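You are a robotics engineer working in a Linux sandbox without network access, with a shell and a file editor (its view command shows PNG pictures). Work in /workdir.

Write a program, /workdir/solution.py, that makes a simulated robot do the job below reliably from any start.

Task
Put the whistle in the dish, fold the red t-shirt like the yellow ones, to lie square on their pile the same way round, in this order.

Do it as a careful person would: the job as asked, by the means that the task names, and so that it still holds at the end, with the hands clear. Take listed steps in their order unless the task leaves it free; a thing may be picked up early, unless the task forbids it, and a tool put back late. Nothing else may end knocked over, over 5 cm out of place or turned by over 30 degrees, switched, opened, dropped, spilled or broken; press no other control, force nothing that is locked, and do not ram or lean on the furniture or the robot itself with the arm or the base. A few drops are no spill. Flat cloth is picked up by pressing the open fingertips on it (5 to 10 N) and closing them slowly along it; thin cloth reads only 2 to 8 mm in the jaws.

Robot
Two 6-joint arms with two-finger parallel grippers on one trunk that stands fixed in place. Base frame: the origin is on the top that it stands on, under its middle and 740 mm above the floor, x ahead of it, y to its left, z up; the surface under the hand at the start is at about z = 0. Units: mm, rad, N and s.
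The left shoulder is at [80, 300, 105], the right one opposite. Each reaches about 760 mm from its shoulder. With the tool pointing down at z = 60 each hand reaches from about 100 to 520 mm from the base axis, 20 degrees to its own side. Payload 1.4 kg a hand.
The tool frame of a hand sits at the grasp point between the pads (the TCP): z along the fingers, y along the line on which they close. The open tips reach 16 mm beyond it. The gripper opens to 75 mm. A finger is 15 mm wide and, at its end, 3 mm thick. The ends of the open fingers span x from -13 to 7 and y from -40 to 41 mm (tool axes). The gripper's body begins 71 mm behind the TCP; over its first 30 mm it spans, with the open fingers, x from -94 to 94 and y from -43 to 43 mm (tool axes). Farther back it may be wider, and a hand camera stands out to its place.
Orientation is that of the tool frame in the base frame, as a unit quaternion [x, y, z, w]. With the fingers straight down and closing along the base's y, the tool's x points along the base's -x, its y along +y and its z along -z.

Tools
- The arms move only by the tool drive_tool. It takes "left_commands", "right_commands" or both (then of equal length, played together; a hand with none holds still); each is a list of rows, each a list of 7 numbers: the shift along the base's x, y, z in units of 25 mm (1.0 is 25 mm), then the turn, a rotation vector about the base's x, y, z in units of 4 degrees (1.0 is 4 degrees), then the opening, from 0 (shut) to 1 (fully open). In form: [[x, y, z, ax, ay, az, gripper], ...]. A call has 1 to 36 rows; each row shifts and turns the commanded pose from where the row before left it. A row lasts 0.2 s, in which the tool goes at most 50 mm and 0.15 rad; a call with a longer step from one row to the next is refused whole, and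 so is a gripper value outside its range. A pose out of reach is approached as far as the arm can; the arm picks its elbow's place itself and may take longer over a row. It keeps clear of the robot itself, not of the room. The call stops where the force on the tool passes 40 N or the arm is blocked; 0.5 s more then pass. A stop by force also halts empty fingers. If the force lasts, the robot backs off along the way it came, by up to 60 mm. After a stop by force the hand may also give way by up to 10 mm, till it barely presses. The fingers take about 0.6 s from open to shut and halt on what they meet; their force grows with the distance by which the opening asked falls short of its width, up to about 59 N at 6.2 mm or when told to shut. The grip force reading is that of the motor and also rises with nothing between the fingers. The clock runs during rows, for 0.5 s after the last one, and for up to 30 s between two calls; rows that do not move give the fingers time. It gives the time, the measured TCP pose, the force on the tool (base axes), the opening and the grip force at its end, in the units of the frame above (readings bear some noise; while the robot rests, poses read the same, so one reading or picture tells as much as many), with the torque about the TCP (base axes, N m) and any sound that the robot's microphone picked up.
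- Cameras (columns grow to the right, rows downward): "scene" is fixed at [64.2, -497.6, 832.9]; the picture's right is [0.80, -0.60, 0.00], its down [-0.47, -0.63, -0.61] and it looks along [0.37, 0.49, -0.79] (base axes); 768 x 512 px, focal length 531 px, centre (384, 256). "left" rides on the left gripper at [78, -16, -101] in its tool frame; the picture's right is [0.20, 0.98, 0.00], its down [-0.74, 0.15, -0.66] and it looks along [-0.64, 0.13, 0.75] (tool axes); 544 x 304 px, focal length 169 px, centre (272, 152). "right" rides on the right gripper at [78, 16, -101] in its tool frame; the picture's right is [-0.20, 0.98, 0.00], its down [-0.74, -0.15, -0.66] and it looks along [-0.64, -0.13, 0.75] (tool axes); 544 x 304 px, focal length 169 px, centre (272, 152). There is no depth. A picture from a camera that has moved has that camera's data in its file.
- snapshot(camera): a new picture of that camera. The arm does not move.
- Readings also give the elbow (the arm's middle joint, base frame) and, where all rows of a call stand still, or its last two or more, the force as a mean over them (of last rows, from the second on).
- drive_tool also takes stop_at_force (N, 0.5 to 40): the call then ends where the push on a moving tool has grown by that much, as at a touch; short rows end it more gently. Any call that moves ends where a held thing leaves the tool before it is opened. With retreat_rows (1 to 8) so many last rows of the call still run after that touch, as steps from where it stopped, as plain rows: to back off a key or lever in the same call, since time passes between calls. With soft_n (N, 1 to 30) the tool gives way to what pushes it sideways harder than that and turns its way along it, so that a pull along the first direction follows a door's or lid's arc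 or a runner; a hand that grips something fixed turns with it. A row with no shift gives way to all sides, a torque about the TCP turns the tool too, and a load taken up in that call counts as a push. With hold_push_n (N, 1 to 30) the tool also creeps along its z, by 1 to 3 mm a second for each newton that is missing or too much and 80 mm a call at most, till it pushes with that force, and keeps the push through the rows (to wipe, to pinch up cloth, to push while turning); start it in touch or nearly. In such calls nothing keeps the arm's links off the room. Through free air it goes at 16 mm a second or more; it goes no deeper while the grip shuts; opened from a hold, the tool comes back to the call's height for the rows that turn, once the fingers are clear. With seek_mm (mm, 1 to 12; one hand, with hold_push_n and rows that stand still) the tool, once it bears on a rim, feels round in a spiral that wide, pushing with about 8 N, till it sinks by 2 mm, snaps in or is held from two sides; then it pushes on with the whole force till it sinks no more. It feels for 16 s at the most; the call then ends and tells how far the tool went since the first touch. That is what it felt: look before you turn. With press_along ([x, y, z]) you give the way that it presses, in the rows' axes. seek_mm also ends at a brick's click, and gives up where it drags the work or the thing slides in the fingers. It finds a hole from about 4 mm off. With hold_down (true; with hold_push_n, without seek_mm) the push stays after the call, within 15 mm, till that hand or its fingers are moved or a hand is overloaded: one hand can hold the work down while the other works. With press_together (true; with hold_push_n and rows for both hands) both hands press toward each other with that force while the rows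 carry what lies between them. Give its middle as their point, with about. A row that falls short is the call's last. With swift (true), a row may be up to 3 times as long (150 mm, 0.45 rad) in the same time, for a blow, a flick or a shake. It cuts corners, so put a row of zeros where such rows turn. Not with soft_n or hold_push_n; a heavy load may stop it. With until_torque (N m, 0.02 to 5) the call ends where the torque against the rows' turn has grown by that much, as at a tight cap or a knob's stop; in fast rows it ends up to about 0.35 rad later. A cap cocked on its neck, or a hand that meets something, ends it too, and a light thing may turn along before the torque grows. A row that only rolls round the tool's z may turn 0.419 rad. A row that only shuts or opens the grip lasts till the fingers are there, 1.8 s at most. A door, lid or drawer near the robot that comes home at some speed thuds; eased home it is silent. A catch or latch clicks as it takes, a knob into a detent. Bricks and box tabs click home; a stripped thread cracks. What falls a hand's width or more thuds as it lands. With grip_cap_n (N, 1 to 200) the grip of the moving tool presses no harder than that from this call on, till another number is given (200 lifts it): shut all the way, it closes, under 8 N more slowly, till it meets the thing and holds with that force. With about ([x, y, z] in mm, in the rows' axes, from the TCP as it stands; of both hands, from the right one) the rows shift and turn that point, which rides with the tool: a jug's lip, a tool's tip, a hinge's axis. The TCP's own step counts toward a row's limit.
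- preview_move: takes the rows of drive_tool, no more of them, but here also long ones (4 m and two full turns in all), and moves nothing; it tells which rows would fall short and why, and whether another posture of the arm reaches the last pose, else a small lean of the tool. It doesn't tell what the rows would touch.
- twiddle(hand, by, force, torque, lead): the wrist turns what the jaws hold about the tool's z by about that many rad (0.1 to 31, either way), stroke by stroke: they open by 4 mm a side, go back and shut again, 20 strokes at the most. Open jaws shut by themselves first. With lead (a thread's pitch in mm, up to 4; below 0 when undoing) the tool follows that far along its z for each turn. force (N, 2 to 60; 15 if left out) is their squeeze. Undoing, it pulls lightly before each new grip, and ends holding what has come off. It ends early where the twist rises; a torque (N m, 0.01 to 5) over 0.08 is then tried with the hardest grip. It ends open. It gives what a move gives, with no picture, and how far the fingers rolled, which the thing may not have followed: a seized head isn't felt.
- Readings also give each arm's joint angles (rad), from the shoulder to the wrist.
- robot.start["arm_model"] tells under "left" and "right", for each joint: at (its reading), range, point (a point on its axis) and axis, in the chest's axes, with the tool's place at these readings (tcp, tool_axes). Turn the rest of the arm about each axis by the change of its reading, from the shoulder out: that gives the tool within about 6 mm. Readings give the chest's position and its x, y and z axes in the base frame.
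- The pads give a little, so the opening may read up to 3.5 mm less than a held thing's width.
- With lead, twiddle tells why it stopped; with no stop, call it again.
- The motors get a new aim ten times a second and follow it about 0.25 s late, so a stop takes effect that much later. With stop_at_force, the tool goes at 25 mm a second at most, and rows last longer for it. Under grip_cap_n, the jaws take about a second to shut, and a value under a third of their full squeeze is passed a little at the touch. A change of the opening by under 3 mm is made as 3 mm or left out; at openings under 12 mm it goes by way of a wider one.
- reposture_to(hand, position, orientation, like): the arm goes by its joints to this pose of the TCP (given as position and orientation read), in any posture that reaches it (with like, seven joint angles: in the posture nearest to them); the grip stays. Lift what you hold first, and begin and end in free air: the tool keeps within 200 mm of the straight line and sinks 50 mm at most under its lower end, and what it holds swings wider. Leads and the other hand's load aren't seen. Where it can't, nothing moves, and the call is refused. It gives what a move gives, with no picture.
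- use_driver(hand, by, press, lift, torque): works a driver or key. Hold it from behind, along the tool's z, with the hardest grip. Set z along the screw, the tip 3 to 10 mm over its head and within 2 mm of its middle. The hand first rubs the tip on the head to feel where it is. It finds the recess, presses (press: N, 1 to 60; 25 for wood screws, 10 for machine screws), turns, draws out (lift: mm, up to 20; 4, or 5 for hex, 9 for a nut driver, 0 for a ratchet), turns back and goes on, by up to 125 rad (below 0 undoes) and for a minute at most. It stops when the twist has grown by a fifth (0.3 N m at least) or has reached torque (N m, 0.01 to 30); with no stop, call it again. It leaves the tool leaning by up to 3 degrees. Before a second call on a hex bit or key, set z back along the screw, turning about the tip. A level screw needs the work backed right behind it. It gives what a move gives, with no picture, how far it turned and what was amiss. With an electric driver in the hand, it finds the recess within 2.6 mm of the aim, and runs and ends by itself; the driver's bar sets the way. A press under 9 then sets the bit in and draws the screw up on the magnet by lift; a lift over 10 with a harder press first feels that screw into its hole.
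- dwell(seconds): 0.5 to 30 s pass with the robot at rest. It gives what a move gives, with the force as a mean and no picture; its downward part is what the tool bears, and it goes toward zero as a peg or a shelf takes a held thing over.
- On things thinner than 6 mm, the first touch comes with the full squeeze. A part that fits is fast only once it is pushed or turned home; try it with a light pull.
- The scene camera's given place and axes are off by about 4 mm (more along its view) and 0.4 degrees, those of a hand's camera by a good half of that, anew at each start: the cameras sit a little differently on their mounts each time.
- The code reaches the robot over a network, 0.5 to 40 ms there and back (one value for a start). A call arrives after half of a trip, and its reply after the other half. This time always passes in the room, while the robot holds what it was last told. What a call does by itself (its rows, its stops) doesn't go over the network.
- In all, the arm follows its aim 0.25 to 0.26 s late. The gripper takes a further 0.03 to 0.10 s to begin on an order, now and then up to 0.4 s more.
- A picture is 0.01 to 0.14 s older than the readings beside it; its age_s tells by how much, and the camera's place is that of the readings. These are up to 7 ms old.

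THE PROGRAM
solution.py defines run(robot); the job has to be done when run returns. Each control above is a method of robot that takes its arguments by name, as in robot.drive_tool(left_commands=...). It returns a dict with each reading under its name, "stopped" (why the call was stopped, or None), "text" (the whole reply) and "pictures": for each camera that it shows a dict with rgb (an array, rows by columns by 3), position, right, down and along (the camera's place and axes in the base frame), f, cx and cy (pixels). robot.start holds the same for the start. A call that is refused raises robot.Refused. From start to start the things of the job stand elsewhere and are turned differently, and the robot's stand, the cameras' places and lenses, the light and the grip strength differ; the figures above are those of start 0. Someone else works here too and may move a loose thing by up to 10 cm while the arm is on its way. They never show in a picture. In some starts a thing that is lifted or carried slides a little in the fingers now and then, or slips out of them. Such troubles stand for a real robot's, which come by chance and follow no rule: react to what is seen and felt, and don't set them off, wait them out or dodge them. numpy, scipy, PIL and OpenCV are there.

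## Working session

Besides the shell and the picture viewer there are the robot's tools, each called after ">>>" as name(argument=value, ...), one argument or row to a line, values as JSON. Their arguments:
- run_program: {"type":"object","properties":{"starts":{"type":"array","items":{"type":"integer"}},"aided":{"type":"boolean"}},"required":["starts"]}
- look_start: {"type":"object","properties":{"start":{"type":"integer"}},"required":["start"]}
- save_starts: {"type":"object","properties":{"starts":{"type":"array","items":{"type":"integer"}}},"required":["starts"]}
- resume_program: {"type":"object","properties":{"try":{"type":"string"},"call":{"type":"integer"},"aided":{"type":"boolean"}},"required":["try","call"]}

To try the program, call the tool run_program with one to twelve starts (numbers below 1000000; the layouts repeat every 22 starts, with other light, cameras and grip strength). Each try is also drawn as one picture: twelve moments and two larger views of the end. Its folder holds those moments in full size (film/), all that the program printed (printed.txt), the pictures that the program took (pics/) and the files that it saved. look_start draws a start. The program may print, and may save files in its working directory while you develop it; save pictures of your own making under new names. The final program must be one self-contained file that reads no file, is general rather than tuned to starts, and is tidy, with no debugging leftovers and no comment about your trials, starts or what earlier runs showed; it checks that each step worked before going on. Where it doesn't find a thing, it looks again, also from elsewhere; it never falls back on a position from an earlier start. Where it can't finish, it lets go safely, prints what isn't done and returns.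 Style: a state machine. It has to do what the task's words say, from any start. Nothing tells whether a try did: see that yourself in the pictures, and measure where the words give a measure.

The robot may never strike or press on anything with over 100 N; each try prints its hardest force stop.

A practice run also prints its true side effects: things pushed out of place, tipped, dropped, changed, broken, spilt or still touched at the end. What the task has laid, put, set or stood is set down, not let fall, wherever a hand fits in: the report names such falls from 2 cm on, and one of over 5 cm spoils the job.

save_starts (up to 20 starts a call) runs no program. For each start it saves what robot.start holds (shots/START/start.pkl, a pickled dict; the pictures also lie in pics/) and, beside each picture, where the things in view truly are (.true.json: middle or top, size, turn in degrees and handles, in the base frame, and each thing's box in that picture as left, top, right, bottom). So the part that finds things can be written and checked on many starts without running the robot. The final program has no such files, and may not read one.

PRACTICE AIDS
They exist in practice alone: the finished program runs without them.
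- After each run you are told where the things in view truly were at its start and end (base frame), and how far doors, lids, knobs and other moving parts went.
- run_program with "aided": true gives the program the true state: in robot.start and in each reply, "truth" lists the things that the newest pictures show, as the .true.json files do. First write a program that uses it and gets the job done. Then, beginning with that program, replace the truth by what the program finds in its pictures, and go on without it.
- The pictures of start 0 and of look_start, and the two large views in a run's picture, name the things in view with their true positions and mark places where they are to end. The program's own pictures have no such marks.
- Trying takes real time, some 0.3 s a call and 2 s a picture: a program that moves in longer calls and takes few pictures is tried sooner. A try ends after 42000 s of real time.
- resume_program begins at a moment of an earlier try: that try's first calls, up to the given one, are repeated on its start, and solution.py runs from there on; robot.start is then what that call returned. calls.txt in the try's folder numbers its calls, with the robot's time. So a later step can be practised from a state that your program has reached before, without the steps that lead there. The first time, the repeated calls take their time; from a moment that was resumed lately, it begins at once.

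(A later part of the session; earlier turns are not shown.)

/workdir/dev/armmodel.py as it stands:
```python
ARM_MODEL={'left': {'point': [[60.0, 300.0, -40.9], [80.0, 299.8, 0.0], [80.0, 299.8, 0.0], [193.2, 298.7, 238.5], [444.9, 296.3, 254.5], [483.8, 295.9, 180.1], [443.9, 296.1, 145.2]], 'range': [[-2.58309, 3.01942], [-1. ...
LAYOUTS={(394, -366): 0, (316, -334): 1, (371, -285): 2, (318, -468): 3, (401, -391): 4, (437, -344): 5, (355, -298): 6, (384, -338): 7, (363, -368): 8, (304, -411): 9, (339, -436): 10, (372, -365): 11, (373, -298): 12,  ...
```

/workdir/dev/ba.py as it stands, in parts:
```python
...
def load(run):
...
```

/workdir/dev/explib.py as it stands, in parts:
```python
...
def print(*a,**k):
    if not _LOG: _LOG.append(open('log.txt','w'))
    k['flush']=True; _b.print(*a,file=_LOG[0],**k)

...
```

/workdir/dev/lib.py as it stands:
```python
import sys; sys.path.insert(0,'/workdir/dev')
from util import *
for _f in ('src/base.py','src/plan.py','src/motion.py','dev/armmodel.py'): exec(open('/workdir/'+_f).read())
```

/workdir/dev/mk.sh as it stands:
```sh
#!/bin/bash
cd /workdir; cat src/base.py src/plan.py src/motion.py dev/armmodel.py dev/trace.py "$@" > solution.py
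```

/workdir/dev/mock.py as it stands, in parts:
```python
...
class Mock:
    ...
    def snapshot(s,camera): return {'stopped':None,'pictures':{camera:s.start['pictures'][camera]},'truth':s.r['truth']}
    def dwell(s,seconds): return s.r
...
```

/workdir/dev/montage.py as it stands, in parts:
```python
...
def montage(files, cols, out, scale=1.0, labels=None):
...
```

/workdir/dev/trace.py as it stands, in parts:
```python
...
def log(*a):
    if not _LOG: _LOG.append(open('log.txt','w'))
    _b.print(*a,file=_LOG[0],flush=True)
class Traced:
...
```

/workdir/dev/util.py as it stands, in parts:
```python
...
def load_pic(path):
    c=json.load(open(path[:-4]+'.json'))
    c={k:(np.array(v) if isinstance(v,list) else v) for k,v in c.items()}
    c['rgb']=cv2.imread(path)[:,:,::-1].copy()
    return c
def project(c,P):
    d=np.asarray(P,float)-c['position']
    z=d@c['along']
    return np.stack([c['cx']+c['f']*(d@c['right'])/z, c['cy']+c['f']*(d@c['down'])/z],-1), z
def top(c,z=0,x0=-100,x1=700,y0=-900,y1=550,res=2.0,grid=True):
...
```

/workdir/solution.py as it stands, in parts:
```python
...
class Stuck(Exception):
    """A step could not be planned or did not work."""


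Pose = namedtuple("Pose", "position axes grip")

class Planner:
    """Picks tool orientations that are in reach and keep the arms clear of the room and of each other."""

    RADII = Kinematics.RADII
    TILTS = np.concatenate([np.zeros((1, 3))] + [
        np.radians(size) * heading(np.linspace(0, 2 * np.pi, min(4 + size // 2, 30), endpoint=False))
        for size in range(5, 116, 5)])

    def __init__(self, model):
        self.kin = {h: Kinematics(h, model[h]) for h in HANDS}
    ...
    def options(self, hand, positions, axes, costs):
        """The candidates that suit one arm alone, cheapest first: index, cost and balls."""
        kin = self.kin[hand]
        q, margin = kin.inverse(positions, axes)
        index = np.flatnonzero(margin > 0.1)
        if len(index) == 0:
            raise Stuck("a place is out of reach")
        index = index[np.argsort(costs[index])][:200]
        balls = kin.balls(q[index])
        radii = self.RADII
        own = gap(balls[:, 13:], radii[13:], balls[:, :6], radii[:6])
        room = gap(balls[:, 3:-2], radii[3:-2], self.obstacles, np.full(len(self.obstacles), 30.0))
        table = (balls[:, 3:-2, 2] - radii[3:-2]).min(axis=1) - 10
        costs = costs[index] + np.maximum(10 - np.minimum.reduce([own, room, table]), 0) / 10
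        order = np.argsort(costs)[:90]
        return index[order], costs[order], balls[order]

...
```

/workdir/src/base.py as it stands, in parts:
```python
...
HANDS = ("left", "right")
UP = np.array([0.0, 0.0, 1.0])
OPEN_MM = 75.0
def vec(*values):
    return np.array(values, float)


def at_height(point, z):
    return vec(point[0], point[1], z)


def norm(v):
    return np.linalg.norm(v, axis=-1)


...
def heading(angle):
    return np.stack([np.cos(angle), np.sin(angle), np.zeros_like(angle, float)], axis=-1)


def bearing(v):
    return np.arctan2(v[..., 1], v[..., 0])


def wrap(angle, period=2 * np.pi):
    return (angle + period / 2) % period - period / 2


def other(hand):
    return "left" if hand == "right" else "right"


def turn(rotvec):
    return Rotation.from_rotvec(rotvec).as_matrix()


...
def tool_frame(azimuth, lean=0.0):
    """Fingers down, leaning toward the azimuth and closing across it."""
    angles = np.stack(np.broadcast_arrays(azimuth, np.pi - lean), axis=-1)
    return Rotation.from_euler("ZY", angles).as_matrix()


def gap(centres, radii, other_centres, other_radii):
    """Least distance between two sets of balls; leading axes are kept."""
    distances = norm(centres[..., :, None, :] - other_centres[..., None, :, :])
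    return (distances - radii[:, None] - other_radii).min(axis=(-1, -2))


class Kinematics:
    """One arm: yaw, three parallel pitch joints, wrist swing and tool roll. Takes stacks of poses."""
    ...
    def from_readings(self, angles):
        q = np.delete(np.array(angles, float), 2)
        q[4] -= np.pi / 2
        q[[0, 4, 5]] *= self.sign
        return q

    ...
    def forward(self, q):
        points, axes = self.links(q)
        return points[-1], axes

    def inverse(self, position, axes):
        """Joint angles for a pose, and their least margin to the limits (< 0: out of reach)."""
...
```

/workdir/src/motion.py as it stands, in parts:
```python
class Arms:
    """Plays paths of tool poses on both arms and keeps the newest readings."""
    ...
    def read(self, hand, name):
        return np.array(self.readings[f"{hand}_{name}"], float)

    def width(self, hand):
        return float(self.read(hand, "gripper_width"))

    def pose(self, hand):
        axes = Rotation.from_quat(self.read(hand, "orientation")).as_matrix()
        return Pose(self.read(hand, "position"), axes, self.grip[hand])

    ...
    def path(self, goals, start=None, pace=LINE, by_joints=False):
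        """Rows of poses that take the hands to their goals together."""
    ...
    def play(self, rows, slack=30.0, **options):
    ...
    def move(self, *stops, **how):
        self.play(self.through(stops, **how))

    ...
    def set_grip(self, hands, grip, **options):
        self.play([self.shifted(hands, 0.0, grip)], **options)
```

View /workdir/dev/m1.png

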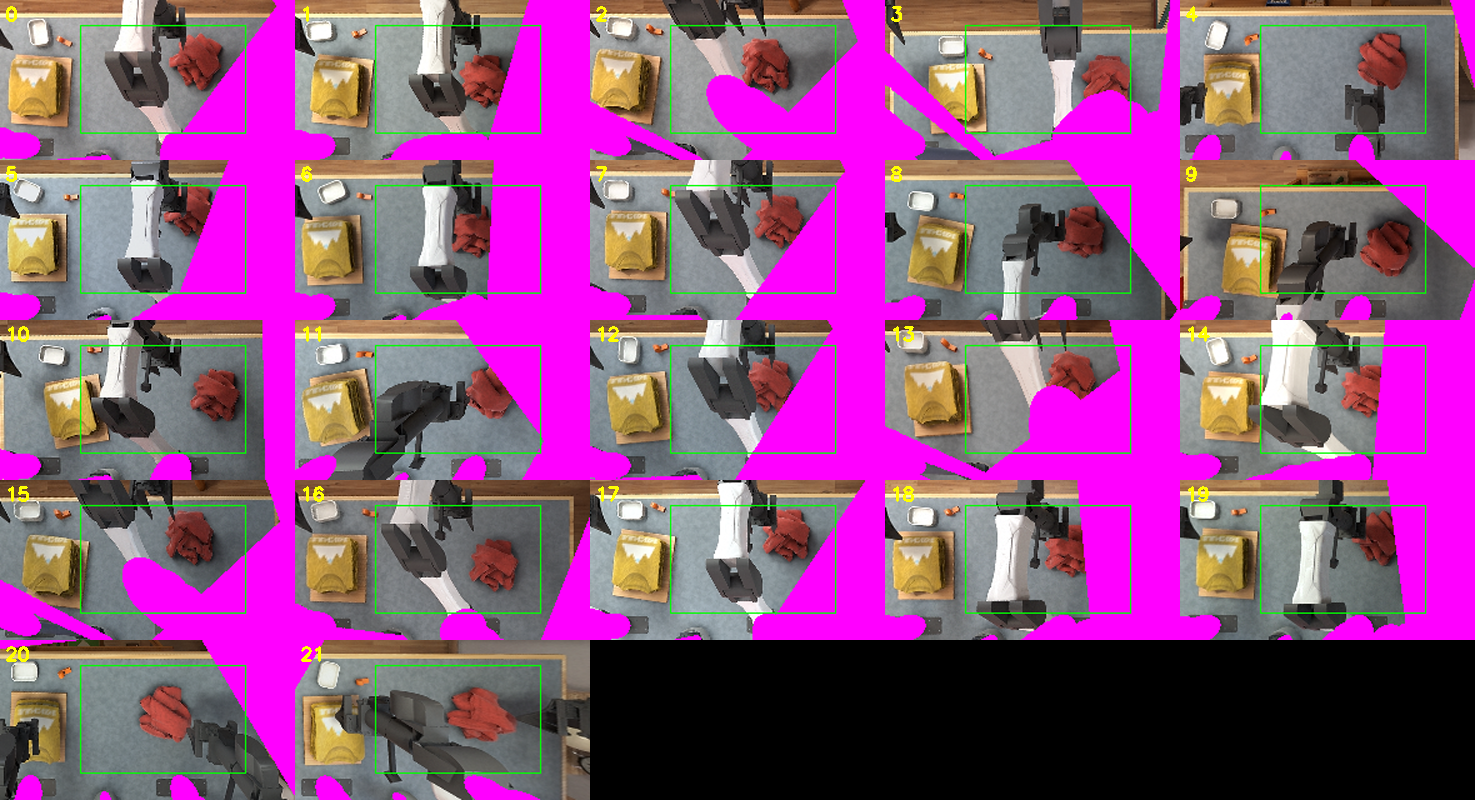

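```bash
cd /workdir; ls runs/007_start3/pics runs/008_start4/pics runs/007_start3 | tr '\n' ' '; cat dev/views.py; python3 - <<'EOF'
exec(open('/workdir/dev/lib.py').read())
ims=[];lab=[]
for f in sorted(glob.glob('runs/007_start3/pics/*.png')):
    if 'scene' in f or '000' in f: continue
    c=load_pic(f); ims.append(np.vstack([cv2.resize(c['rgb'][:,:,::-1],(393,220)),top(c,0,0,640,-760,420,3)[:213,:393]])); lab.append(os.path.basename(f)); print(f,c['position'].round(),c['along'].round(2))
montage(ims,4,'dev/m1.png',1,lab)
EOF
```

```text
runs/007_start3: calls.txt film film.png log.txt pics printed.txt solution.py state_003.json state_004.json state_005.json state_007.json state_009.json state_010.json state_012.json state_013.json state_015.json state_016.json state_018.json state_019.json state_021.json state_022.json state_025.json state_026.json state_028.json state_029.json state_031.json state_032.json state_034.json state_035.json state_037.json state_038.json state_040.json state_041.json state_045.json state_048.json state_049.json state_054.json state_057.json state_058.json state_063.json state_066.json state_067.json state_072.json state_075.json state_076.json state_082.json state_085.json state_086.json state_091.json state_094.json state_095.json state_100.json state_103.json state_104.json  runs/007_start3/pics: 000_left.json 000_left.png 000_right.json 000_right.png 000_scene.json 000_scene.png 002_scene.json 002_scene.png 003_left.json 003_left.png 004_right.json 004_right.png 006_scene.json 006_scene.png 008_left.json 008_left.png 009_right.json 009_right.png 011_left.json 011_left.png 012_right.json 012_right.png 015_left.json 015_left.png 016_right.json 016_right.png 018_left.json 018_left.png 019_right.json 019_right.png 021_left.json 021_left.png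 022_right.json 022_right.png 026_left.json 026_left.png 027_right.json 027_right.png 029_left.json 029_left.png 030_right.json 030_right.png 033_left.json 033_left.png 034_right.json 034_right.png 036_left.json 036_left.png 037_right.json 037_right.png 039_left.json 039_left.png 040_right.json 040_right.png 043_left.json 043_left.png 044_right.json 044_right.png 048_right.json 048_right.png 052_right.json 052_right.png 053_scene.json 053_scene.png 058_right.json 058_right.png 062_right.json 062_right.png 063_scene.json 063_scene.png 068_right.json 068_right.png 072_right.json 072_right.png 073_scene.json 073_scene.png 078_right.json 078_right.png 082_right.json 082_right.png 083_scene.json 083_scene.png 090_left.json 090_left.png 093_left.json 093_left.png 094_scene.json 094_scene.png 099_left.json 099_left.png 103_left.json 103_left.png 104_scene.json 104_scene.png 109_left.json 109_left.png 113_left.json 113_left.png 114_scene.json 114_scene.png  runs/008_start4/pics: 040_right.json 040_right.png 044_right.json 044_right.png 046_scene.json 046_scene.png 050_scene.json 050_scene.png 052_right.json 052_right.png 056_right.json 056_right.png 058_scene.json 058_scene.png 062_scene.json 062_scene.png 064_left.json 064_left.png 065_right.json 065_right.png 070_left.json 070_left.png 071_right.json 071_right.png 073_scene.json 073_scene.png import sys; sys.path[:0]=['/workdir/src','/workdir/dev']
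from base import *; from armmodel import ARM_MODEL
CAM={'left':(vec(78,-16,-100.3),vec(.203,.979,0),vec(-.643,.133,.754)),'right':(vec(77.7,14.8,-100.5),vec(-.203,.979,0),vec(-.643,-.133,.754))}
def cam(h,p,R):
    o,r,a=CAM[h]; return p+R@o,R@r,R@np.cross(a,r),R@a
def visible(h,p,R,P):
    o,r,d,a=cam(h,p,R); D=P-o; z=D@a; u=272+169*(D@r)/z; v=152+169*(D@d)/z
    ok=(z>0)&(u>5)&(u<539)&(v>5)&(v<299)
    cx=272
    ok&=~((v>112)&(abs(u-cx)<20+ (v-112)*1.3)&(abs(u-cx)<150))
    dist=np.linalg.norm(D,axis=1); sinel=-D[:,2]/dist
    return ok, sinel, dist
if __name__=='__main__':
    X,Y=np.meshgrid(np.linspace(110,540,9),np.linspace(-520,20,11)); P=np.stack([X.ravel(),Y.ravel(),0*X.ravel()],1)
    rng=np.random.default_rng(0)
    for h in HANDS:
        k=Kinematics(h,ARM_MODEL[h]); res=[]
        for i in range(60000):
            q=rng.uniform(k.low+.06,k.high-.06); q[0]=rng.uniform(-1.7,1.7); q[2]=rng.uniform(k.low[2]+.06,2)
            pts,R=k.links(q)
            if pts[-1][2]<150: continue
            ok,se,dist=visible(h,pts[-1],R,P)
            res.append((np.mean(ok*np.clip(se,0,1)**1.5),ok.mean(),q,pts[-1],cam(h,pts[-1],R)[0],R[:,2]))
        res.sort(key=lambda x:-x[0])
        for r in res[:8]: print(h,round(r[0],2),round(r[1],2),r[2].round(2),r[3].round(),r[4].round(),r[5].round(2))
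runs/007_start3/pics/003_left.png [274. 284. 327.] [ 0.97  0.13 -0.22]
runs/007_start3/pics/004_right.png [ 272. -286.  330.] [ 0.97 -0.14 -0.22]
runs/007_start3/pics/008_left.png [272. 292. 328.] [ 0.97  0.13 -0.21]
runs/007_start3/pics/009_right.png [ 273. -292.  333.] [ 0.97 -0.13 -0.21]
runs/007_start3/pics/011_left.png [207. 235. 611.] [-0.08 -0.95 -0.29]
runs/007_start3/pics/012_right.png [ 130. -173.  497.] [ 0.84 -0.3  -0.45]
runs/007_start3/pics/015_left.png [255. 173. 488.] [-0.09 -0.85 -0.52]
runs/007_start3/pics/016_right.png [ 324. -411.  530.] [ 0.4  -0.3  -0.87]
runs/007_start3/pics/018_left.png [249.  32. 508.] [ 0.67 -0.27 -0.69]
runs/007_start3/pics/019_right.png [ 160. -431.  453.] [ 0.69  0.63 -0.36]
runs/007_start3/pics/021_left.png [191. 113. 523.] [ 0.7  -0.01 -0.71]
runs/007_start3/pics/022_right.png [ 252. -304.  520.] [ 0.43  0.76 -0.49]
runs/007_start3/pics/026_left.png [298. 106. 215.] [ 0.81 -0.43 -0.4 ]
runs/007_start3/pics/027_right.png [ 352. -356.  233.] [ 0.75 -0.33 -0.57]
runs/007_start3/pics/029_left.png [391. 152. 225.] [ 0.07 -0.81 -0.58]
runs/007_start3/pics/030_right.png [ 446. -316.  243.] [ 0.01 -0.68 -0.73]
runs/007_start3/pics/033_left.png [319.  10. 239.] [ 0.64  0.35 -0.69]
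runs/007_start3/pics/034_right.png [ 381. -460.  236.] [ 0.57  0.49 -0.66]
runs/007_start3/pics/036_left.png [370.  15. 147.] [ 0.84 -0.54 -0.09]
runs/007_start3/pics/037_right.png [ 171. -386.  224.] [ 0.43 -0.58 -0.69]
runs/007_start3/pics/039_left.png [151.  32. 212.] [ 0.39 -0.66 -0.64]
runs/007_start3/pics/040_right.png [ 145. -480.  227.] [ 0.65  0.23 -0.73]
runs/007_start3/pics/043_left.png [252.  21. 220.] [-0.43 -0.57 -0.7 ]
runs/007_start3/pics/044_right.png [ 267. -385.  230.] [-0.41 -0.52 -0.75]
runs/007_start3/pics/048_right.png [ 373. -166.  171.] [ 0.64  0.11 -0.76]
runs/007_start3/pics/052_right.png [ 374. -166.  122.] [ 0.66  0.11 -0.74]
runs/007_start3/pics/058_right.png [ 139. -383.  160.] [ 0.27 -0.59 -0.76]
runs/007_start3/pics/062_right.png [ 137. -381.  120.] [ 0.27 -0.59 -0.76]
runs/007_start3/pics/068_right.png [ 139. -157.  169.] [ 0.47  0.46 -0.75]
runs/007_start3/pics/072_right.png [ 142. -154.  119.] [ 0.48  0.46 -0.75]
runs/007_start3/pics/078_right.png [ 348. -109.  126.] [ 0.84  0.35 -0.42]
runs/007_start3/pics/082_right.png [ 351. -106.   71.] [ 0.84  0.35 -0.41]
runs/007_start3/pics/090_left.png [377.  14. 116.] [ 0.8  -0.5  -0.32]
runs/007_start3/pics/093_left.png [379.  12.  66.] [ 0.8  -0.5  -0.33]
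runs/007_start3/pics/099_left.png [138.   8. 168.] [ 0.34 -0.57 -0.75]
runs/007_start3/pics/103_left.png [140.   7. 119.] [ 0.34 -0.58 -0.74]
runs/007_start3/pics/109_left.png [263.  -9. 141.] [ 0.55 -0.53 -0.65]
runs/007_start3/pics/113_left.png [264.  -9. 103.] [ 0.55 -0.54 -0.64]
```

View /workdir/dev/m1.png

```text
read_image /workdir/dev/m1.png failed: ret.returncode=1, ret.stderr=b'convert: the picture is 1572x4330 pixels; each side may be at most 4096\n'
```

```bash
cd /workdir; python3 - <<'EOF'
exec(open('/workdir/dev/lib.py').read())
ims=[];lab=[]
for n in ('016_right','019_right','022_right','018_left','021_left','015_left'):
    f=f'runs/007_start3/pics/{n}.png'
    c=load_pic(f); ims.append(np.vstack([cv2.resize(c['rgb'][:,:,::-1],(472,264)),top(c,0,0,640,-760,420,2.5)[:256,:472]])); lab.append(n)
montage(ims,3,'dev/m1.png',1,lab)
EOF
```

```text
(no output)
```

View /workdir/dev/m1.png

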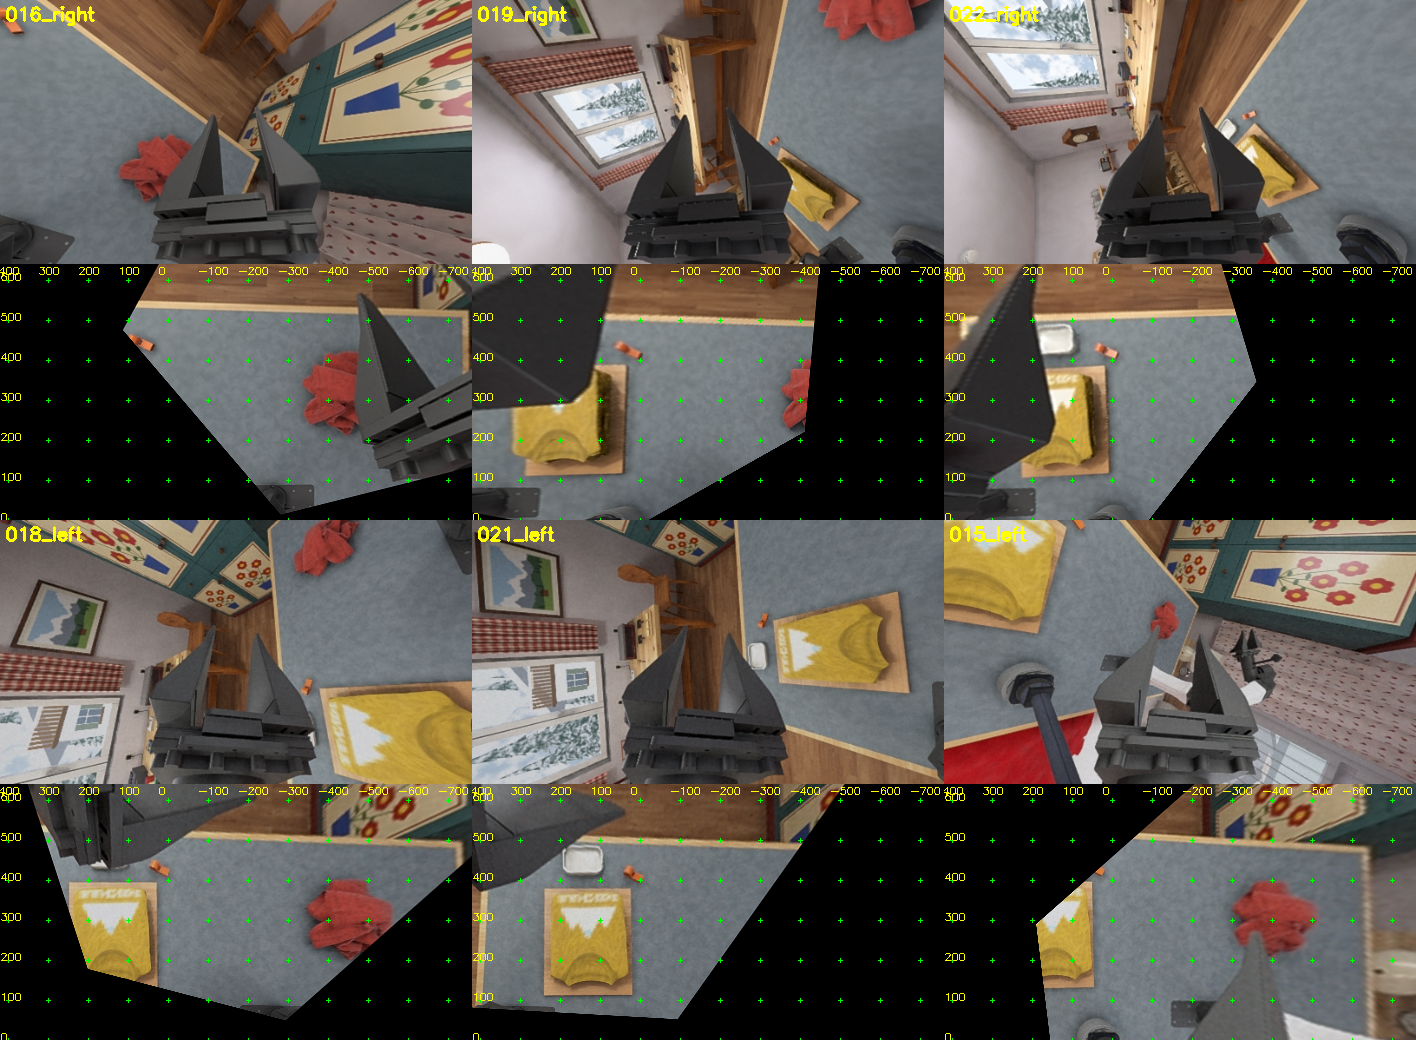

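```bash
cd /workdir; mkdir -p dev/old; cp src/*.py dev/exp5lib.py dev/old/; cat > src/plan.py <<'EOF'


class Stuck(Exception):
    """A step could not be planned or did not work."""


Pose = namedtuple("Pose", "position axes grip")
Block = namedtuple("Block", "centre yaw half top")
Shortlist = namedtuple("Shortlist", "index costs joints balls")
Grasp = namedtuple("Grasp", "pose slide follow azimuth")


class Spot(namedtuple("Spot", "point bearing play run tilt")):
    """Where to take cloth. One fingertip runs along the table to the point, in the direction of the
    bearing (give or take play), with the tool tilted by up to tilt so as to get under an edge."""

    @classmethod
    def pinch(cls, point, bearing=0.0, play=np.pi):
        return cls(at_height(point, 0), bearing, play, 17.0, 0.0)

    @classmethod
    def edge(cls, point, bearing, play=0.5, tilt=0.0):
        return cls(at_height(point, 0), bearing, play, 39.0, tilt)


class Planner:
    """Picks tool orientations that are in reach and keep the arms clear of the room and of each other."""

    RADII = Kinematics.RADII
    TILTS = np.concatenate([np.zeros((1, 3))] + [
        np.radians(size) * heading(np.linspace(0, 2 * np.pi, min(3 + size // 2, 24), endpoint=False))
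        for size in range(7, 100, 7)])
    TURNS = (turn(TILTS)[:, None] @ turn(np.outer((0, -0.4, 0.4), UP))).reshape(-1, 3, 3)
    TURN_COSTS = (norm(TILTS)[:, None] ** 2 + vec(0, 0.12, 0.12)).ravel()
    TRUNK = [Block(vec(0, 0, 0), 0.0, vec(25, 25), 900.0), Block(vec(0, 0, 0), 0.0, vec(45, 45), 130.0)]

    def __init__(self, model):
        self.kin = {h: Kinematics(h, model[h]) for h in HANDS}
        self.blocks = []
        self.apart = 25.0

    def clearance(self, balls):
        """Least distance of an arm, fingers aside, from the table, the blocks and its own base."""
        centres, radii = balls[..., 3:-2, :], self.RADII[3:-2]
        distances = [centres[..., 2]]
        for block in self.TRUNK + self.blocks:
            local = (centres - at_height(block.centre, 0)) @ turn(block.yaw * UP)
            distances.append(norm(np.maximum(np.abs(local) - vec(*block.half, block.top), 0)))
        return np.minimum((np.min(distances, axis=0) - radii).min(axis=-1),
                          gap(balls[..., 13:, :], self.RADII[13:], balls[..., :6, :], self.RADII[:6]))

    def crowding(self, balls, other_balls):
        """A cost for the two arms coming close."""
        distance = gap(balls[..., 5:, :], self.RADII[5:], other_balls[..., 5:, :], self.RADII[5:])
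        return np.maximum(self.apart - distance, 0) / 8

    def shortlist(self, hand, positions, axes, costs, count=110):
        """The cheapest of the candidate poses that suit one arm alone."""
        kin = self.kin[hand]
        joints, margin = kin.inverse(positions, axes)
        index = np.flatnonzero(margin > 0.07)
        if len(index) == 0:
            raise Stuck("a place is out of reach")
        index = index[np.argsort(costs[index])][:3 * count]
        balls = kin.balls(joints[index])
        costs = costs[index] + np.maximum(18 - self.clearance(balls), 0) / 10
        order = np.argsort(costs)[:count]
        return Shortlist(index[order], costs[order], joints[index[order]], balls[order])

    def pair(self, lists):
        """The cheapest entry of each hand's shortlist such that the arms stay apart, and the cost."""
        if len(lists) == 1:
            return {h: found.index[0] for h, found in lists.items()}, min(f.costs[0] for f in lists.values())
        left, right = lists["left"], lists["right"]
        best = (np.inf, 0, 0)
        for i, cost in enumerate(left.costs):
            if cost + right.costs[0] >= best[0]:
                break
            costs = cost + right.costs + self.crowding(right.balls, left.balls[i])
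            best = min(best, (costs.min(), i, costs.argmin()))
        return {"left": left.index[best[1]], "right": right.index[best[2]]}, best[0]

    def grasps(self, spots, later=None):
        """How each hand takes its spot, and the cost.

        later gives, for each hand, where it will go and how far it should have turned by then."""
        lists, found = {}, {}
        for hand, spot in spots.items():
            kin = self.kin[hand]
            tilt, lean, off, flip = (a.ravel() for a in np.meshgrid(
                np.arange(0, spot.tilt + 0.01, 0.14), np.radians(np.arange(-24, 41, 8)),
                np.linspace(-1, 1, 7) * min(spot.play, 1.35), (-np.pi / 2, np.pi / 2)))
            ahead, azimuth = heading(spot.bearing + off), spot.bearing + off + flip
            axes = turn(np.cross(ahead, UP) * tilt[:, None]) @ tool_frame(azimuth, lean)
            grip = 0.45 if spot.run < 25 else 0.55
            to_lead = axes[:, :, 1] * np.sign(flip)[:, None] * (grip * OPEN_MM / 2 + 1)
            positions = spot.point + 8 * UP - spot.run * ahead - 16 * axes[:, :, 2] - to_lead
            costs = (0.8 * (spot.tilt - tilt) + 2 * lean ** 2 + 0.2 * np.abs(off) / spot.play
                     + 0.05 * wrap(azimuth - kin.azimuth(spot.point)) ** 2
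                     + 1.0 * (kin.inverse(positions + 45 * UP + (spot.run - 17) * ahead, axes)[1] < 0.03))
            if later:
                goal, swing = later[hand]
                costs += np.maximum(np.abs(wrap(azimuth + swing - kin.azimuth(goal))) - 1.7, 0)
            slide = ahead * (spot.run * np.clip(2 * tilt - 0.3, 0, 1))[:, None]
            follow = (spot.run * ahead - slide + to_lead) * vec(1, 1, 0)
            lists[hand] = self.shortlist(hand, positions, axes, costs)
            found[hand] = (positions, axes, grip, slide, follow, azimuth)
        picks, cost = self.pair(lists)
        result = {}
        for hand, k in picks.items():
            positions, axes, grip, slide, follow, azimuth = found[hand]
            result[hand] = Grasp(Pose(positions[k], axes[k], grip), slide[k], follow[k], azimuth[k])
        return result, cost

    def easy(self, hand, position, azimuth, tip=(0, 0, 0)):
        """Fingers down and tipped by a rotation vector, leaning outward the more the higher they are."""
        own = self.kin[hand].azimuth(position)
        lean = np.interp(position[2], (140, 470), (0, 1.25)) * heading(own - np.pi / 2)
        return turn(lean + tip) @ tool_frame(own + np.clip(wrap(azimuth - own), -1.9, 1.9))

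    def track(self, start, stops):
        """Poses at the positions of the stops, near their axes, with small steps of the joints between."""
        lists, chosen = {}, {}
        for hand in start:
            lists[hand] = [self.shortlist(hand, stop[hand].position, self.TURNS @ stop[hand].axes, self.TURN_COSTS)
                           for stop in stops]
        for hand in list(start) * len(start):
            joints, totals, links = self.kin[hand].inverse(*start[hand][:2])[0][None], np.zeros(1), []
            for k, found in enumerate(lists[hand]):
                steps = totals + 1.5 * ((found.joints[:, None] - joints) ** 2).sum(axis=-1)
                totals, joints = steps.min(axis=1) + found.costs, found.joints
                if other(hand) in chosen:
                    totals += self.crowding(found.balls, lists[other(hand)][k].balls[chosen[other(hand)][k]])
                links.append(steps.argmin(axis=1))
            chosen[hand] = [totals.argmin()]
            for link in links[:0:-1]:
                chosen[hand].insert(0, link[chosen[hand][0]])
        return [{h: stop[h]._replace(axes=self.TURNS[lists[h][k].index[chosen[h][k]]] @ stop[h].axes) for h in start}
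                for k, stop in enumerate(stops)]
EOF
python3 - <<'EOF'
s=open('/workdir/src/motion.py').read()
s+='''
    def hover(self, grasps, height):
        """Bring the open hands over their grasps, from above."""
        start = {h: g.pose for h, g in grasps.items()}
        stops = self.plan.track(start, [{h: p._replace(position=p.position + z * UP) for h, p in start.items()}
                                        for z in (height, height + 90)])
        self.move(*stops[::-1], pace=self.QUICK, by_joints=True)

    def take(self, grasps, push=6):
        """Set the fingertips down and close them along the table. Returns the hands that hold cloth."""
        down = {h: g.pose for h, g in grasps.items()}
        rows = self.path({h: p._replace(position=p.position + 22 * UP) for h, p in down.items()}, pace=(25, 0.14))
        self.play(rows + self.path(down, rows[-1], pace=(8.1, 0.14)), slack=45)
        down = {h: self.pose(h) for h in grasps}
        slides = 5 if any(norm(g.slide) > 5 for g in grasps.values()) else 0
        shares = [(0, 0)] * 3 + [(k / slides, 0) for k in range(1, slides + 1)] + [(1, k / 4) for k in (1, 2, 3, 4, 4)]
        self.play([{h: Pose(down[h].position + slid * g.slide + shut * (g.follow + g.pose.axes[:, 0]),
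                            down[h].axes, g.pose.grip * (1 - shut)) for h, g in grasps.items()}
                   for slid, shut in shares], slack=60, hold_push_n=push, press_along=[0, 0, -1])
        self.preload = {h: 12.0 for h in grasps}
        return [h for h in grasps if self.width(h) > 1]
'''
open('/workdir/src/motion.py','w').write(s)
EOF
cat > dev/exp7lib.py <<'EOF'

PARK={'left':vec(1.0,-.3,1.0,1.3,0,0),'right':vec(-1.0,-.3,1.0,1.3,0,0)}
def setup(robot):
    robot=Traced(robot); A=Arms(robot)
    A.plan.blocks=[Block(vec(289,207,0),0.,vec(115,95),50.)]
    return robot,A
def park(A,hands=HANDS):
    A.move({h:Pose(*A.kin[h].forward(PARK[h]),.5) for h in hands},pace=A.QUICK,by_joints=True)
def report(A,stops):
    for s in stops:
        q={h:A.kin[h].inverse(*p[:2])[0] for h,p in s.items()}; B={h:A.kin[h].balls(q[h]) for h in q}
        log('  ',*[f"{s[h].position.round()} z{s[h].axes[:,2].round(2)} q{q[h][[0,3,4,5]].round(1)} c{A.plan.clearance(B[h]):.0f}" for h in s],round(gap(B['left'],A.plan.RADII,B['right'],A.plan.RADII)) if len(s)==2 else '')
def air_fold(A,spots,down,pile,L=393,s0=-55,s1=-82,verbose=False):
    e=heading(pile.yaw); n=heading(pile.yaw+np.pi/2)
    d=spots['left'].point-spots['right'].point; a0=bearing(d); w=norm(d)/2+3; tw=wrap(bearing(n)-a0); c0=(spots['left'].point+spots['right'].point)/2
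    G,cost=A.plan.grasps(spots,{h:(pile.centre+k*n*w,tw) for h,k in (('left',1),('right',-1))}); log('grasp cost',cost); report(A,[{h:g.pose for h,g in G.items()}])
    def both(c,s,tip=vec(0,0,0),grip=0.):
        return {h:Pose(p,A.plan.easy(h,p,G[h].azimuth+tw*s,tip),grip) for h,p in (('left',c+heading(a0+tw*s)*w),('right',c-heading(a0+tw*s)*w))}
    def on(s,z): return pile.centre+s*e+(pile.top+z)*UP
    top=c0+down*110+UP*(L+pile.top+30); over=on(s0+70,L+35)
    up=[both(c0+(top-c0)*s+20*UP*(1-s),0) for s in (.1,.3,.5,.75,1)]
    go=[both(top+(over-top)*s,min(1,s*1.25)) for s in (.2,.4,.6,.8,1)]+[both(on(s0+30,L+30),1),both(on(s0,L+22),1)]
    out=[both(on(s0+10+215*s,L-5-205*s),1) for s in (0,.2,.4,.6,.8,1)]
    a=on(s0+225,L-210); b=on(s1,36)
    back=[both(a+(b-a)*s+25*UP*np.sin(np.pi*s),1,-n*.5*s) for s in (.2,.4,.6,.8,1)]
    off=[both(on(s1-25,36),1,-n*.5,.3),both(on(s1-35,70),1,-n*.3,.3),both(on(s1,150),1,grip=.3)]
    T=A.plan.track({h:g.pose for h,g in G.items()},up+go+out+back+off)
    if verbose: report(A,T)
    A.hover(G,60)
    if len(A.take(G,5))<2: log('EMPTY'); return
    A.play(A.path(T[0],by_joints=True),slack=80); A.move(*T[1:5],pace=(45,.2),by_joints=True)
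    A.move(*T[5:12],pace=(30,.2),by_joints=True); A.robot.dwell(seconds=.5); A.robot.snapshot(camera='scene')
    A.move(*T[12:18],pace=(35,.2),by_joints=True); A.robot.snapshot(camera='scene')
    A.move(*T[18:23],pace=(35,.2),by_joints=True); A.robot.snapshot(camera='scene')
    A.set_grip(HANDS,.3); A.move(*T[23:],pace=(25,.2),by_joints=True)
    park(A); A.robot.snapshot(camera='scene')
EOF
cat > dev/exp7.py <<'EOF'
def run(robot):
    robot,A=setup(robot)
    air_fold(A,{'left':Spot.edge((214,28),-1.3,.3,.5),'right':Spot.edge((352,22),-1.95,.3,.5)},vec(0,-1,0),Block(vec(289,207,0),.017,vec(115,95),50.),verbose=True)
    robot.dwell(seconds=.5)
EOF
dev/mk.sh dev/exp7lib.py dev/exp7.py; time python3 dev/mock.py 4 | cut -c1-190 | grep -v snap
```

```text
=== start 4
grasp cost 0.8158427879508914
   [205.  52.  31.] z[ 0.24 -0.35 -0.9 ] q[-0.9  0.4  0.  -1.2] c28 [361.  37.  24.] z[-0.13  0.05 -0.99] q[ 0.9  1.2 -0.1 -1.9] c54 29
   [211.  17.  65.] z[ 0.24 -0.27 -0.93] q[-1.   0.7 -0.  -1.2] c54 [355.  11.  65.] z[-0.29  0.2  -0.93] q[ 0.8  1.4 -0.4 -2. ] c92 35
   [211.  -5. 156.] z[ 0.26 -0.32 -0.91] q[-1.   1.  -0.1 -1.3] c67 [355. -11. 156.] z[-0.12  0.36 -0.93] q[ 0.7  1.3 -0.4 -1.9] c100 33
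   [211. -27. 246.] z[ 0.29 -0.53 -0.8 ] q[-1.   1.   0.  -1.3] c63 [355. -33. 246.] z[ 0.16  0.44 -0.88] q[ 0.8  1.3 -0.2 -1.8] c102 33
   [211. -54. 360.] z[ 0.43 -0.73 -0.54] q[-1.1  0.9 -0.  -1.2] c48 [355. -61. 360.] z[ 0.48  0.6  -0.64] q[ 0.7  1.1 -0.1 -1.7] c102 32
   [211. -82. 473.] z[ 0.45 -0.87 -0.21] q[-1.1  0.7 -0.  -1.1] c47 [355. -88. 473.] z[ 0.66  0.67 -0.33] q[ 0.7  1.  -0.1 -1.4] c102 24
   [221.   3. 474.] z[ 0.52 -0.81 -0.26] q[-1.   1.   0.  -0.7] c68 [353. -56. 474.] z[ 0.69  0.67 -0.29] q[ 0.8  0.9  0.1 -1.4] c102 53
   [241.  84. 475.] z[ 0.67 -0.71 -0.22] q[-0.9  1.  -0.1 -0.2] c99 [342. -20. 475.] z[ 0.67  0.7  -0.23] q[ 0.9  0.8  0.1 -1.1] c103 100
   [268. 157. 476.] z[ 0.81 -0.55 -0.2 ] q[-0.7  1.  -0.1  0.2] c98 [323.  24. 476.] z[ 0.63  0.75 -0.2 ] q[ 1.   0.8  0.1 -0.8] c103 128
   [299. 221. 477.] z[ 0.9  -0.33 -0.28] q[-0.6  1.1 -0.2  0.7] c99 [301.  77. 477.] z[ 0.56  0.82 -0.13] q[ 1.1  0.7  0.1 -0.4] c103 123
   [303. 279. 478.] z[ 0.95 -0.12 -0.3 ] q[-0.4  1.2 -0.3  0.9] c98 [305. 135. 478.] z[ 0.49  0.87 -0.08] q[ 1.1  0.6  0.  -0.2] c101 102
   [263. 279. 473.] z[ 0.94 -0.17 -0.28] q[-0.5  1.3 -0.3  0.8] c96 [265. 135. 473.] z[ 0.46  0.88 -0.15] q[ 1.2  0.8  0.1 -0.3] c85 112
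   [233. 278. 465.] z[ 0.91 -0.24 -0.35] q[-0.5  1.4 -0.2  0.7] c96 [235. 134. 465.] z[ 0.41  0.89 -0.18] q[ 1.2  0.8  0.1 -0.2] c73 120
   [243. 278. 438.] z[ 0.9  -0.21 -0.39] q[-0.5  1.3 -0.3  0.7] c94 [245. 134. 438.] z[ 0.44  0.86 -0.27] q[ 1.2  0.8  0.1 -0.2] c75 113
   [286. 279. 397.] z[ 0.82 -0.08 -0.56] q[-0.5  1.4 -0.3  0.9] c97 [288. 135. 397.] z[ 0.45  0.82 -0.35] q[ 1.1  0.8  0.  -0.2] c100 88
   [329. 280. 356.] z[ 0.73 -0.05 -0.68] q[-0.3  1.3 -0.2  1. ] c98 [331. 136. 356.] z[ 0.39  0.82 -0.42] q[ 1.   0.8 -0.1 -0.1] c100 85
   [372. 280. 315.] z[ 0.61 -0.04 -0.79] q[-0.2  1.3 -0.1  1. ] c93 [374. 136. 315.] z[ 0.47  0.71 -0.52] q[ 1.   0.9 -0.  -0.3] c97 63
   [415. 281. 274.] z[ 0.57  0.03 -0.82] q[-0.2  1.2 -0.2  1.1] c90 [417. 137. 274.] z[ 0.44  0.71 -0.55] q[ 0.9  0.8 -0.1 -0.3] c94 53
   [458. 282. 233.] z[ 0.55  0.05 -0.83] q[-0.2  1.1 -0.2  1.1] c85 [460. 138. 233.] z[ 0.51  0.64 -0.57] q[ 0.8  0.7 -0.  -0.4] c91 36
   [407. 281. 218.] z[ 0.48  0.04 -0.88] q[-0.2  1.1 -0.2  1.1] c90 [410. 137. 218.] z[ 0.42  0.6  -0.68] q[ 0.9  0.9 -0.  -0.3] c92 32
   [357. 280. 198.] z[ 0.41 -0.01 -0.91] q[-0.2  1.2 -0.1  1. ] c94 [359. 136. 198.] z[ 0.32  0.6  -0.74] q[ 1.   0.9 -0.1 -0.2] c95 41
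   [307. 279. 169.] z[ 0.3  -0.06 -0.95] q[-0.2  1.2 -0.   1. ] c97 [309. 135. 169.] z[ 0.35  0.52 -0.78] q[ 1.1  0.8  0.1 -0.1] c97 36
   [256. 279. 130.] z[ 0.17 -0.07 -0.98] q[-0.3  1.2  0.   0.9] c83 [259. 134. 130.] z[ 0.39  0.44 -0.81] q[ 1.2  0.8  0.2 -0. ] c77 28
   [206. 278.  86.] z[ 0.16 -0.11 -0.98] q[-0.3  1.2  0.1  0.9] c34 [208. 134.  86.] z[ 0.32  0.41 -0.85] q[1.3 0.7 0.2 0.1] c56 28
   [181. 277.  86.] z[ 0.03 -0.12 -0.99] q[-0.3  1.3  0.1  0.9] c24 [183. 133.  86.] z[ 0.32  0.41 -0.85] q[1.4 0.7 0.2 0.2] c40 31
   [171. 277. 120.] z[ 0.07 -0.07 -1.  ] q[-0.4  1.4  0.   0.8] c28 [173. 133. 120.] z[ 0.3   0.45 -0.84] q[1.4 0.8 0.2 0.1] c35 29
   [206. 278. 200.] z[ 0.32 -0.09 -0.94] q[-0.4  1.5 -0.1  0.8] c68 [208. 134. 200.] z[ 0.36  0.53 -0.76] q[ 1.3  0.9  0.2 -0. ] c49 38
[1] w0 t2.7 | l [205, 52, 91] F[0, 0, -1] w41.25 g0 | r [360, 37, 84] F[0, 0, 0] w41.25 g0  
[2] w0 t4.2 | l [205, 52, 31] F[0, 0, -1] w41.25 g0 | r [360, 37, 24] F[0, 0, 0] w41.25 g0  
[3] w0 t7.3 | l [209, 33, 31] F[0, 0, -1] w3 g15 | r [355, 21, 24] F[0, 0, 0] w3 g15  
[4] w0 t8.2 | l [211, 17, 61] F[0, 0, -1] w3 g15 | r [355, 11, 61] F[0, 0, 0] w3 g15  
[5] w0 t11.1 | l [211, -82, 473] F[0, 0, -1] w3 g15 | r [355, -88, 473] F[0, 0, 0] w3 g15  
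[6] w0 t15.2 | l [233, 278, 465] F[0, 0, -1] w3 g15 | r [235, 134, 465] F[0, 0, 0] w3 g15  
[7] w0 t15.2 | l [233, 278, 465] F[0, 0, -1] w3 g15 | r [235, 134, 465] F[0, 0, 0] w3 g15  
[9] w0 t17.9 | l [458, 282, 233] F[0, 0, -1] w3 g15 | r [460, 138, 233] F[0, 0, 0] w3 g15  
[11] w0 t20.4 | l [206, 278, 86] F[0, 0, -1] w3 g15 | r [208, 134, 86] F[0, 0, 0] w3 g15  
[13] w0 t21.1 | l [206, 278, 86] F[0, 0, -1] w22.5 g0 | r [208, 134, 86] F[0, 0, 0] w22.5 g0  
[14] w0 t23.2 | l [206, 278, 200] F[0, 0, -1] w22.5 g0 | r [208, 134, 200] F[0, 0, 0] w22.5 g0  
[15] w0 t25.9 | l [197, 514, 443] F[0, 0, -1] w37.5 g0 | r [197, -514, 443] F[0, 0, 0] w37.5 g0  
[17] w0 t25.9 | l [197, 514, 443] F[0, 0, -1] w37.5 g0 | r [197, -514, 443] F[0, 0, 0] w37.5 g0  

real	0m0.927s
user	0m1.031s
sys	0m0.086s
```

>>> resume_program(
  try="029_start4",
  call=72,
  aided=true,
)

```text
start 4: the program crashed; ended at 126 s after 6 calls; force stops 0; side effects: ski tee is still touched; picture: runs/036_start4/film.png
truly, at the start (base frame, mm): whistle middle [488.0, 130.0, 11.0], turned 105.0 degrees; dish top [506.0, 265.0, 4.0], turned -18.0 degrees; red t-shirt middle [401.0, -391.0, 28.0], its own corners (two of the hem, then the upper outer ends) [[405.0, -331.0, 36.0], [426.0, -384.0, 1.0], [391.0, -445.0, 1.0], [363.0, -290.0, 15.0]], the middle of its top edge [341.0, -391.0, 2.0], 20% lying open; dish middle [506.0, 265.0, 9.0], turned -18.0 degrees; folded yellow t-shirt middle [289.0, 207.0, 39.0], turned 91.0 degrees; folded yellow t-shirt middle [285.0, 209.0, 18.0], turned 90.0 degrees; laundry board middle [288.0, 208.0, 4.0], turned 91.0 degrees
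truly, at the end (base frame, mm): whistle middle [488.0, 130.0, 11.0], turned 105.0 degrees; dish top [506.0, 265.0, 4.0], turned -18.0 degrees; red t-shirt middle [247.0, 222.0, 274.0], its own corners (two of the hem, then the upper outer ends) [[130.0, 190.0, 88.0], [308.0, 268.0, 51.0], [240.0, 321.0, 281.0], [207.0, 147.0, 386.0]], the middle of its top edge [230.0, 232.0, 426.0], 12% lying open; folded yellow t-shirt middle [290.0, 207.0, 39.0], turned 91.0 degrees; folded yellow t-shirt middle [285.0, 210.0, 18.0], turned 90.0 degrees
Traceback (most recent call last):
  File "solution.py", line 469, in run
    air_fold(A,{'left':Spot.edge((214,28),-1.3,.3,.5),'right':Spot.edge((352,22),-1.95,.3,.5)},vec(0,-1,0),Block(vec(289,207,0),.017,vec(115,95),50.),verbose=True)
    ~~~~~~~~^^^^^^^^^^^^^^^^^^^^^^^^^^^^^^^^^^^^^^^^^^^^^^^^^^^^^^^^^^^^^^^^^^^^^^^^^^^^^^^^^^^^^^^^^^^^^^^^^^^^^^^^^^^^^^^^^^^^^^^^^^^^^^^^^^^^^^^^^^^^^^^^^^^^^^^
  File "solution.py", line 462, in air_fold
    A.move(*T[5:12],pace=(30,.2),by_joints=True); A.robot.dwell(seconds=.5); A.robot.snapshot(camera='scene')
    ~~~~~~^^^^^^^^^^^^^^^^^^^^^^^^^^^^^^^^^^^^^^
  File "solution.py", line 368, in move
    self.play(self.through(stops, **how))
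    ~~~~~~~~~^^^^^^^^^^^^^^^^^^^^^^^^^^^^
  File "solution.py", line 365, in play
    raise Stuck("a hand fell short of its goal")
<run_path>.Stuck: a hand fell short of its goal
```

```bash
cd /workdir; grep '^\[' runs/036_start4/log.txt | cut -c1-500; python3 - <<'EOF'
import cv2,glob,numpy as np
fs=sorted(glob.glob('/workdir/runs/036_start4/film/*')); print([f[-11:] for f in fs])
ims=[cv2.imread(fs[k])[0:330,120:560] for k in (4,7,11)]
cv2.imwrite('/workdir/dev/m1.png',np.hstack(ims))
EOF
```

```text
[1] w3 t112.6 | l [211, 60, 92] F[-2, 4, 0] w40.4 g0 | r [374, 18, 78] F[4, -2, 0] w41.3 g0 
[2] w9 t114.1 | l [199, 56, 35] F[-5, 7, 11] w39.5 g0 | r [362, 16, 28] F[6, -6, 4] w41.9 g4 
[3] w35 t117.2 | l [196, 41, 30] F[-6, 7, 4] w2.0 g11 | r [364, 23, 17] F[5, -4, 3] w3.0 g14 
[4] w43 t118.2 | l [209, 21, 76] F[-5, 8, 2] w2.0 g11 | r [352, 0, 49] F[4, -5, -3] w2.9 g14 
[5] w66 t121.2 | l [200, -95, 474] F[-9, 6, -5] w2.0 g11 | r [359, -85, 499] F[8, -6, 0] w2.8 g13 
[6] w98 t125.8 | l [258, 266, 470] F[2, 1, -4] w1.9 g11 | r [216, 161, 458] F[0, 1, 2] w2.8 g13 
['00_108s.png', '01_108s.png', '02_114s.png', '03_114s.png', '04_114s.png', '05_114s.png', '06_121s.png', '07_121s.png', '08_121s.png', '09_121s.png', '10_126s.png', '11_126s.png']
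```

View /workdir/dev/m1.png

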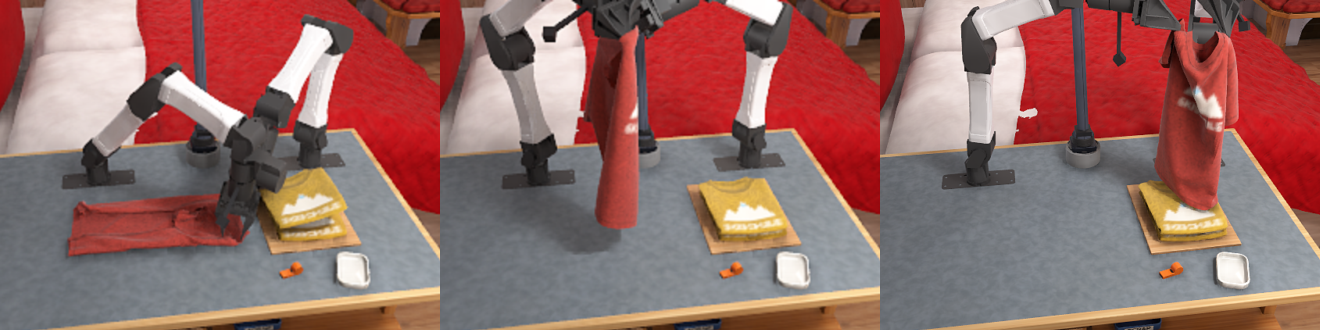

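```bash
cd /workdir; python3 - <<'EOF'
import cv2,glob,numpy as np
g=lambda x:(255*(x/255.)**.55).astype('u1')
fs=sorted(glob.glob('/workdir/runs/036_start4/film/*'))
a=cv2.resize(cv2.imread(fs[4])[60:290,280:510],(690,690),interpolation=cv2.INTER_CUBIC)
b=cv2.resize(cv2.imread('runs/035_start4/pics/123_scene.png')[20:330,140:450],(690,690),interpolation=cv2.INTER_CUBIC)
cv2.imwrite('/workdir/dev/m1.png',np.hstack([g(a),g(b)]))
EOF
```

```text
(no output)
```

View /workdir/dev/m1.png

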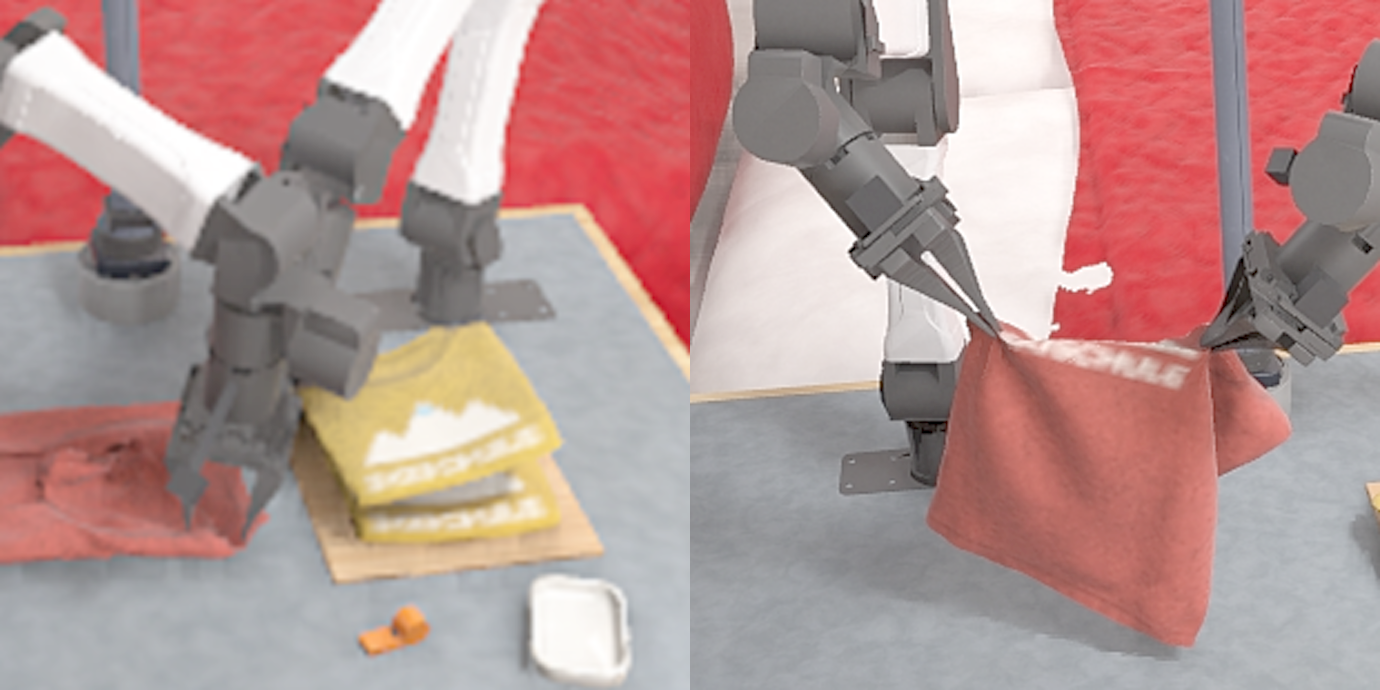

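```bash
cd /workdir; cat > dev/overlay.py <<'EOF'
exec(open('/workdir/dev/lib.py').read())
K={h:Kinematics(h,ARM_MODEL[h]) for h in HANDS}
ims=[]
for pic,st,box in (('runs/035_start4/pics/123_scene.png','runs/035_start4/state_001.json',(140,20,310)),('runs/034_start4/pics/106_scene.png','runs/034_start4/state_003.json',(190,50,310))):
    c=load_pic(pic); s=json.load(open(st)); x,y,n=box; k=2.4
    im=cv2.resize((255*(c['rgb'][y:y+n,x:x+n,::-1]/255.)**.55).astype('u1'),None,fx=k,fy=k,interpolation=cv2.INTER_CUBIC)
    for h in HANDS:
        q=K[h].from_readings(s[h+'_joint angles']); B=K[h].balls(q); uv,d=project(c,B)
        for i,(p,z,r) in enumerate(zip(uv,d,Kinematics.RADII)):
            if i>=11: cv2.circle(im,tuple(((p-(x,y))*k).astype(int).tolist()),int(r*c['f']/z*k),(0,255,0) if i!=18 else (255,0,0),1)
    ims.append(im)
cv2.imwrite('dev/m1.png',np.hstack(ims))
EOF
python3 dev/overlay.py
```

```text
(no output)
```

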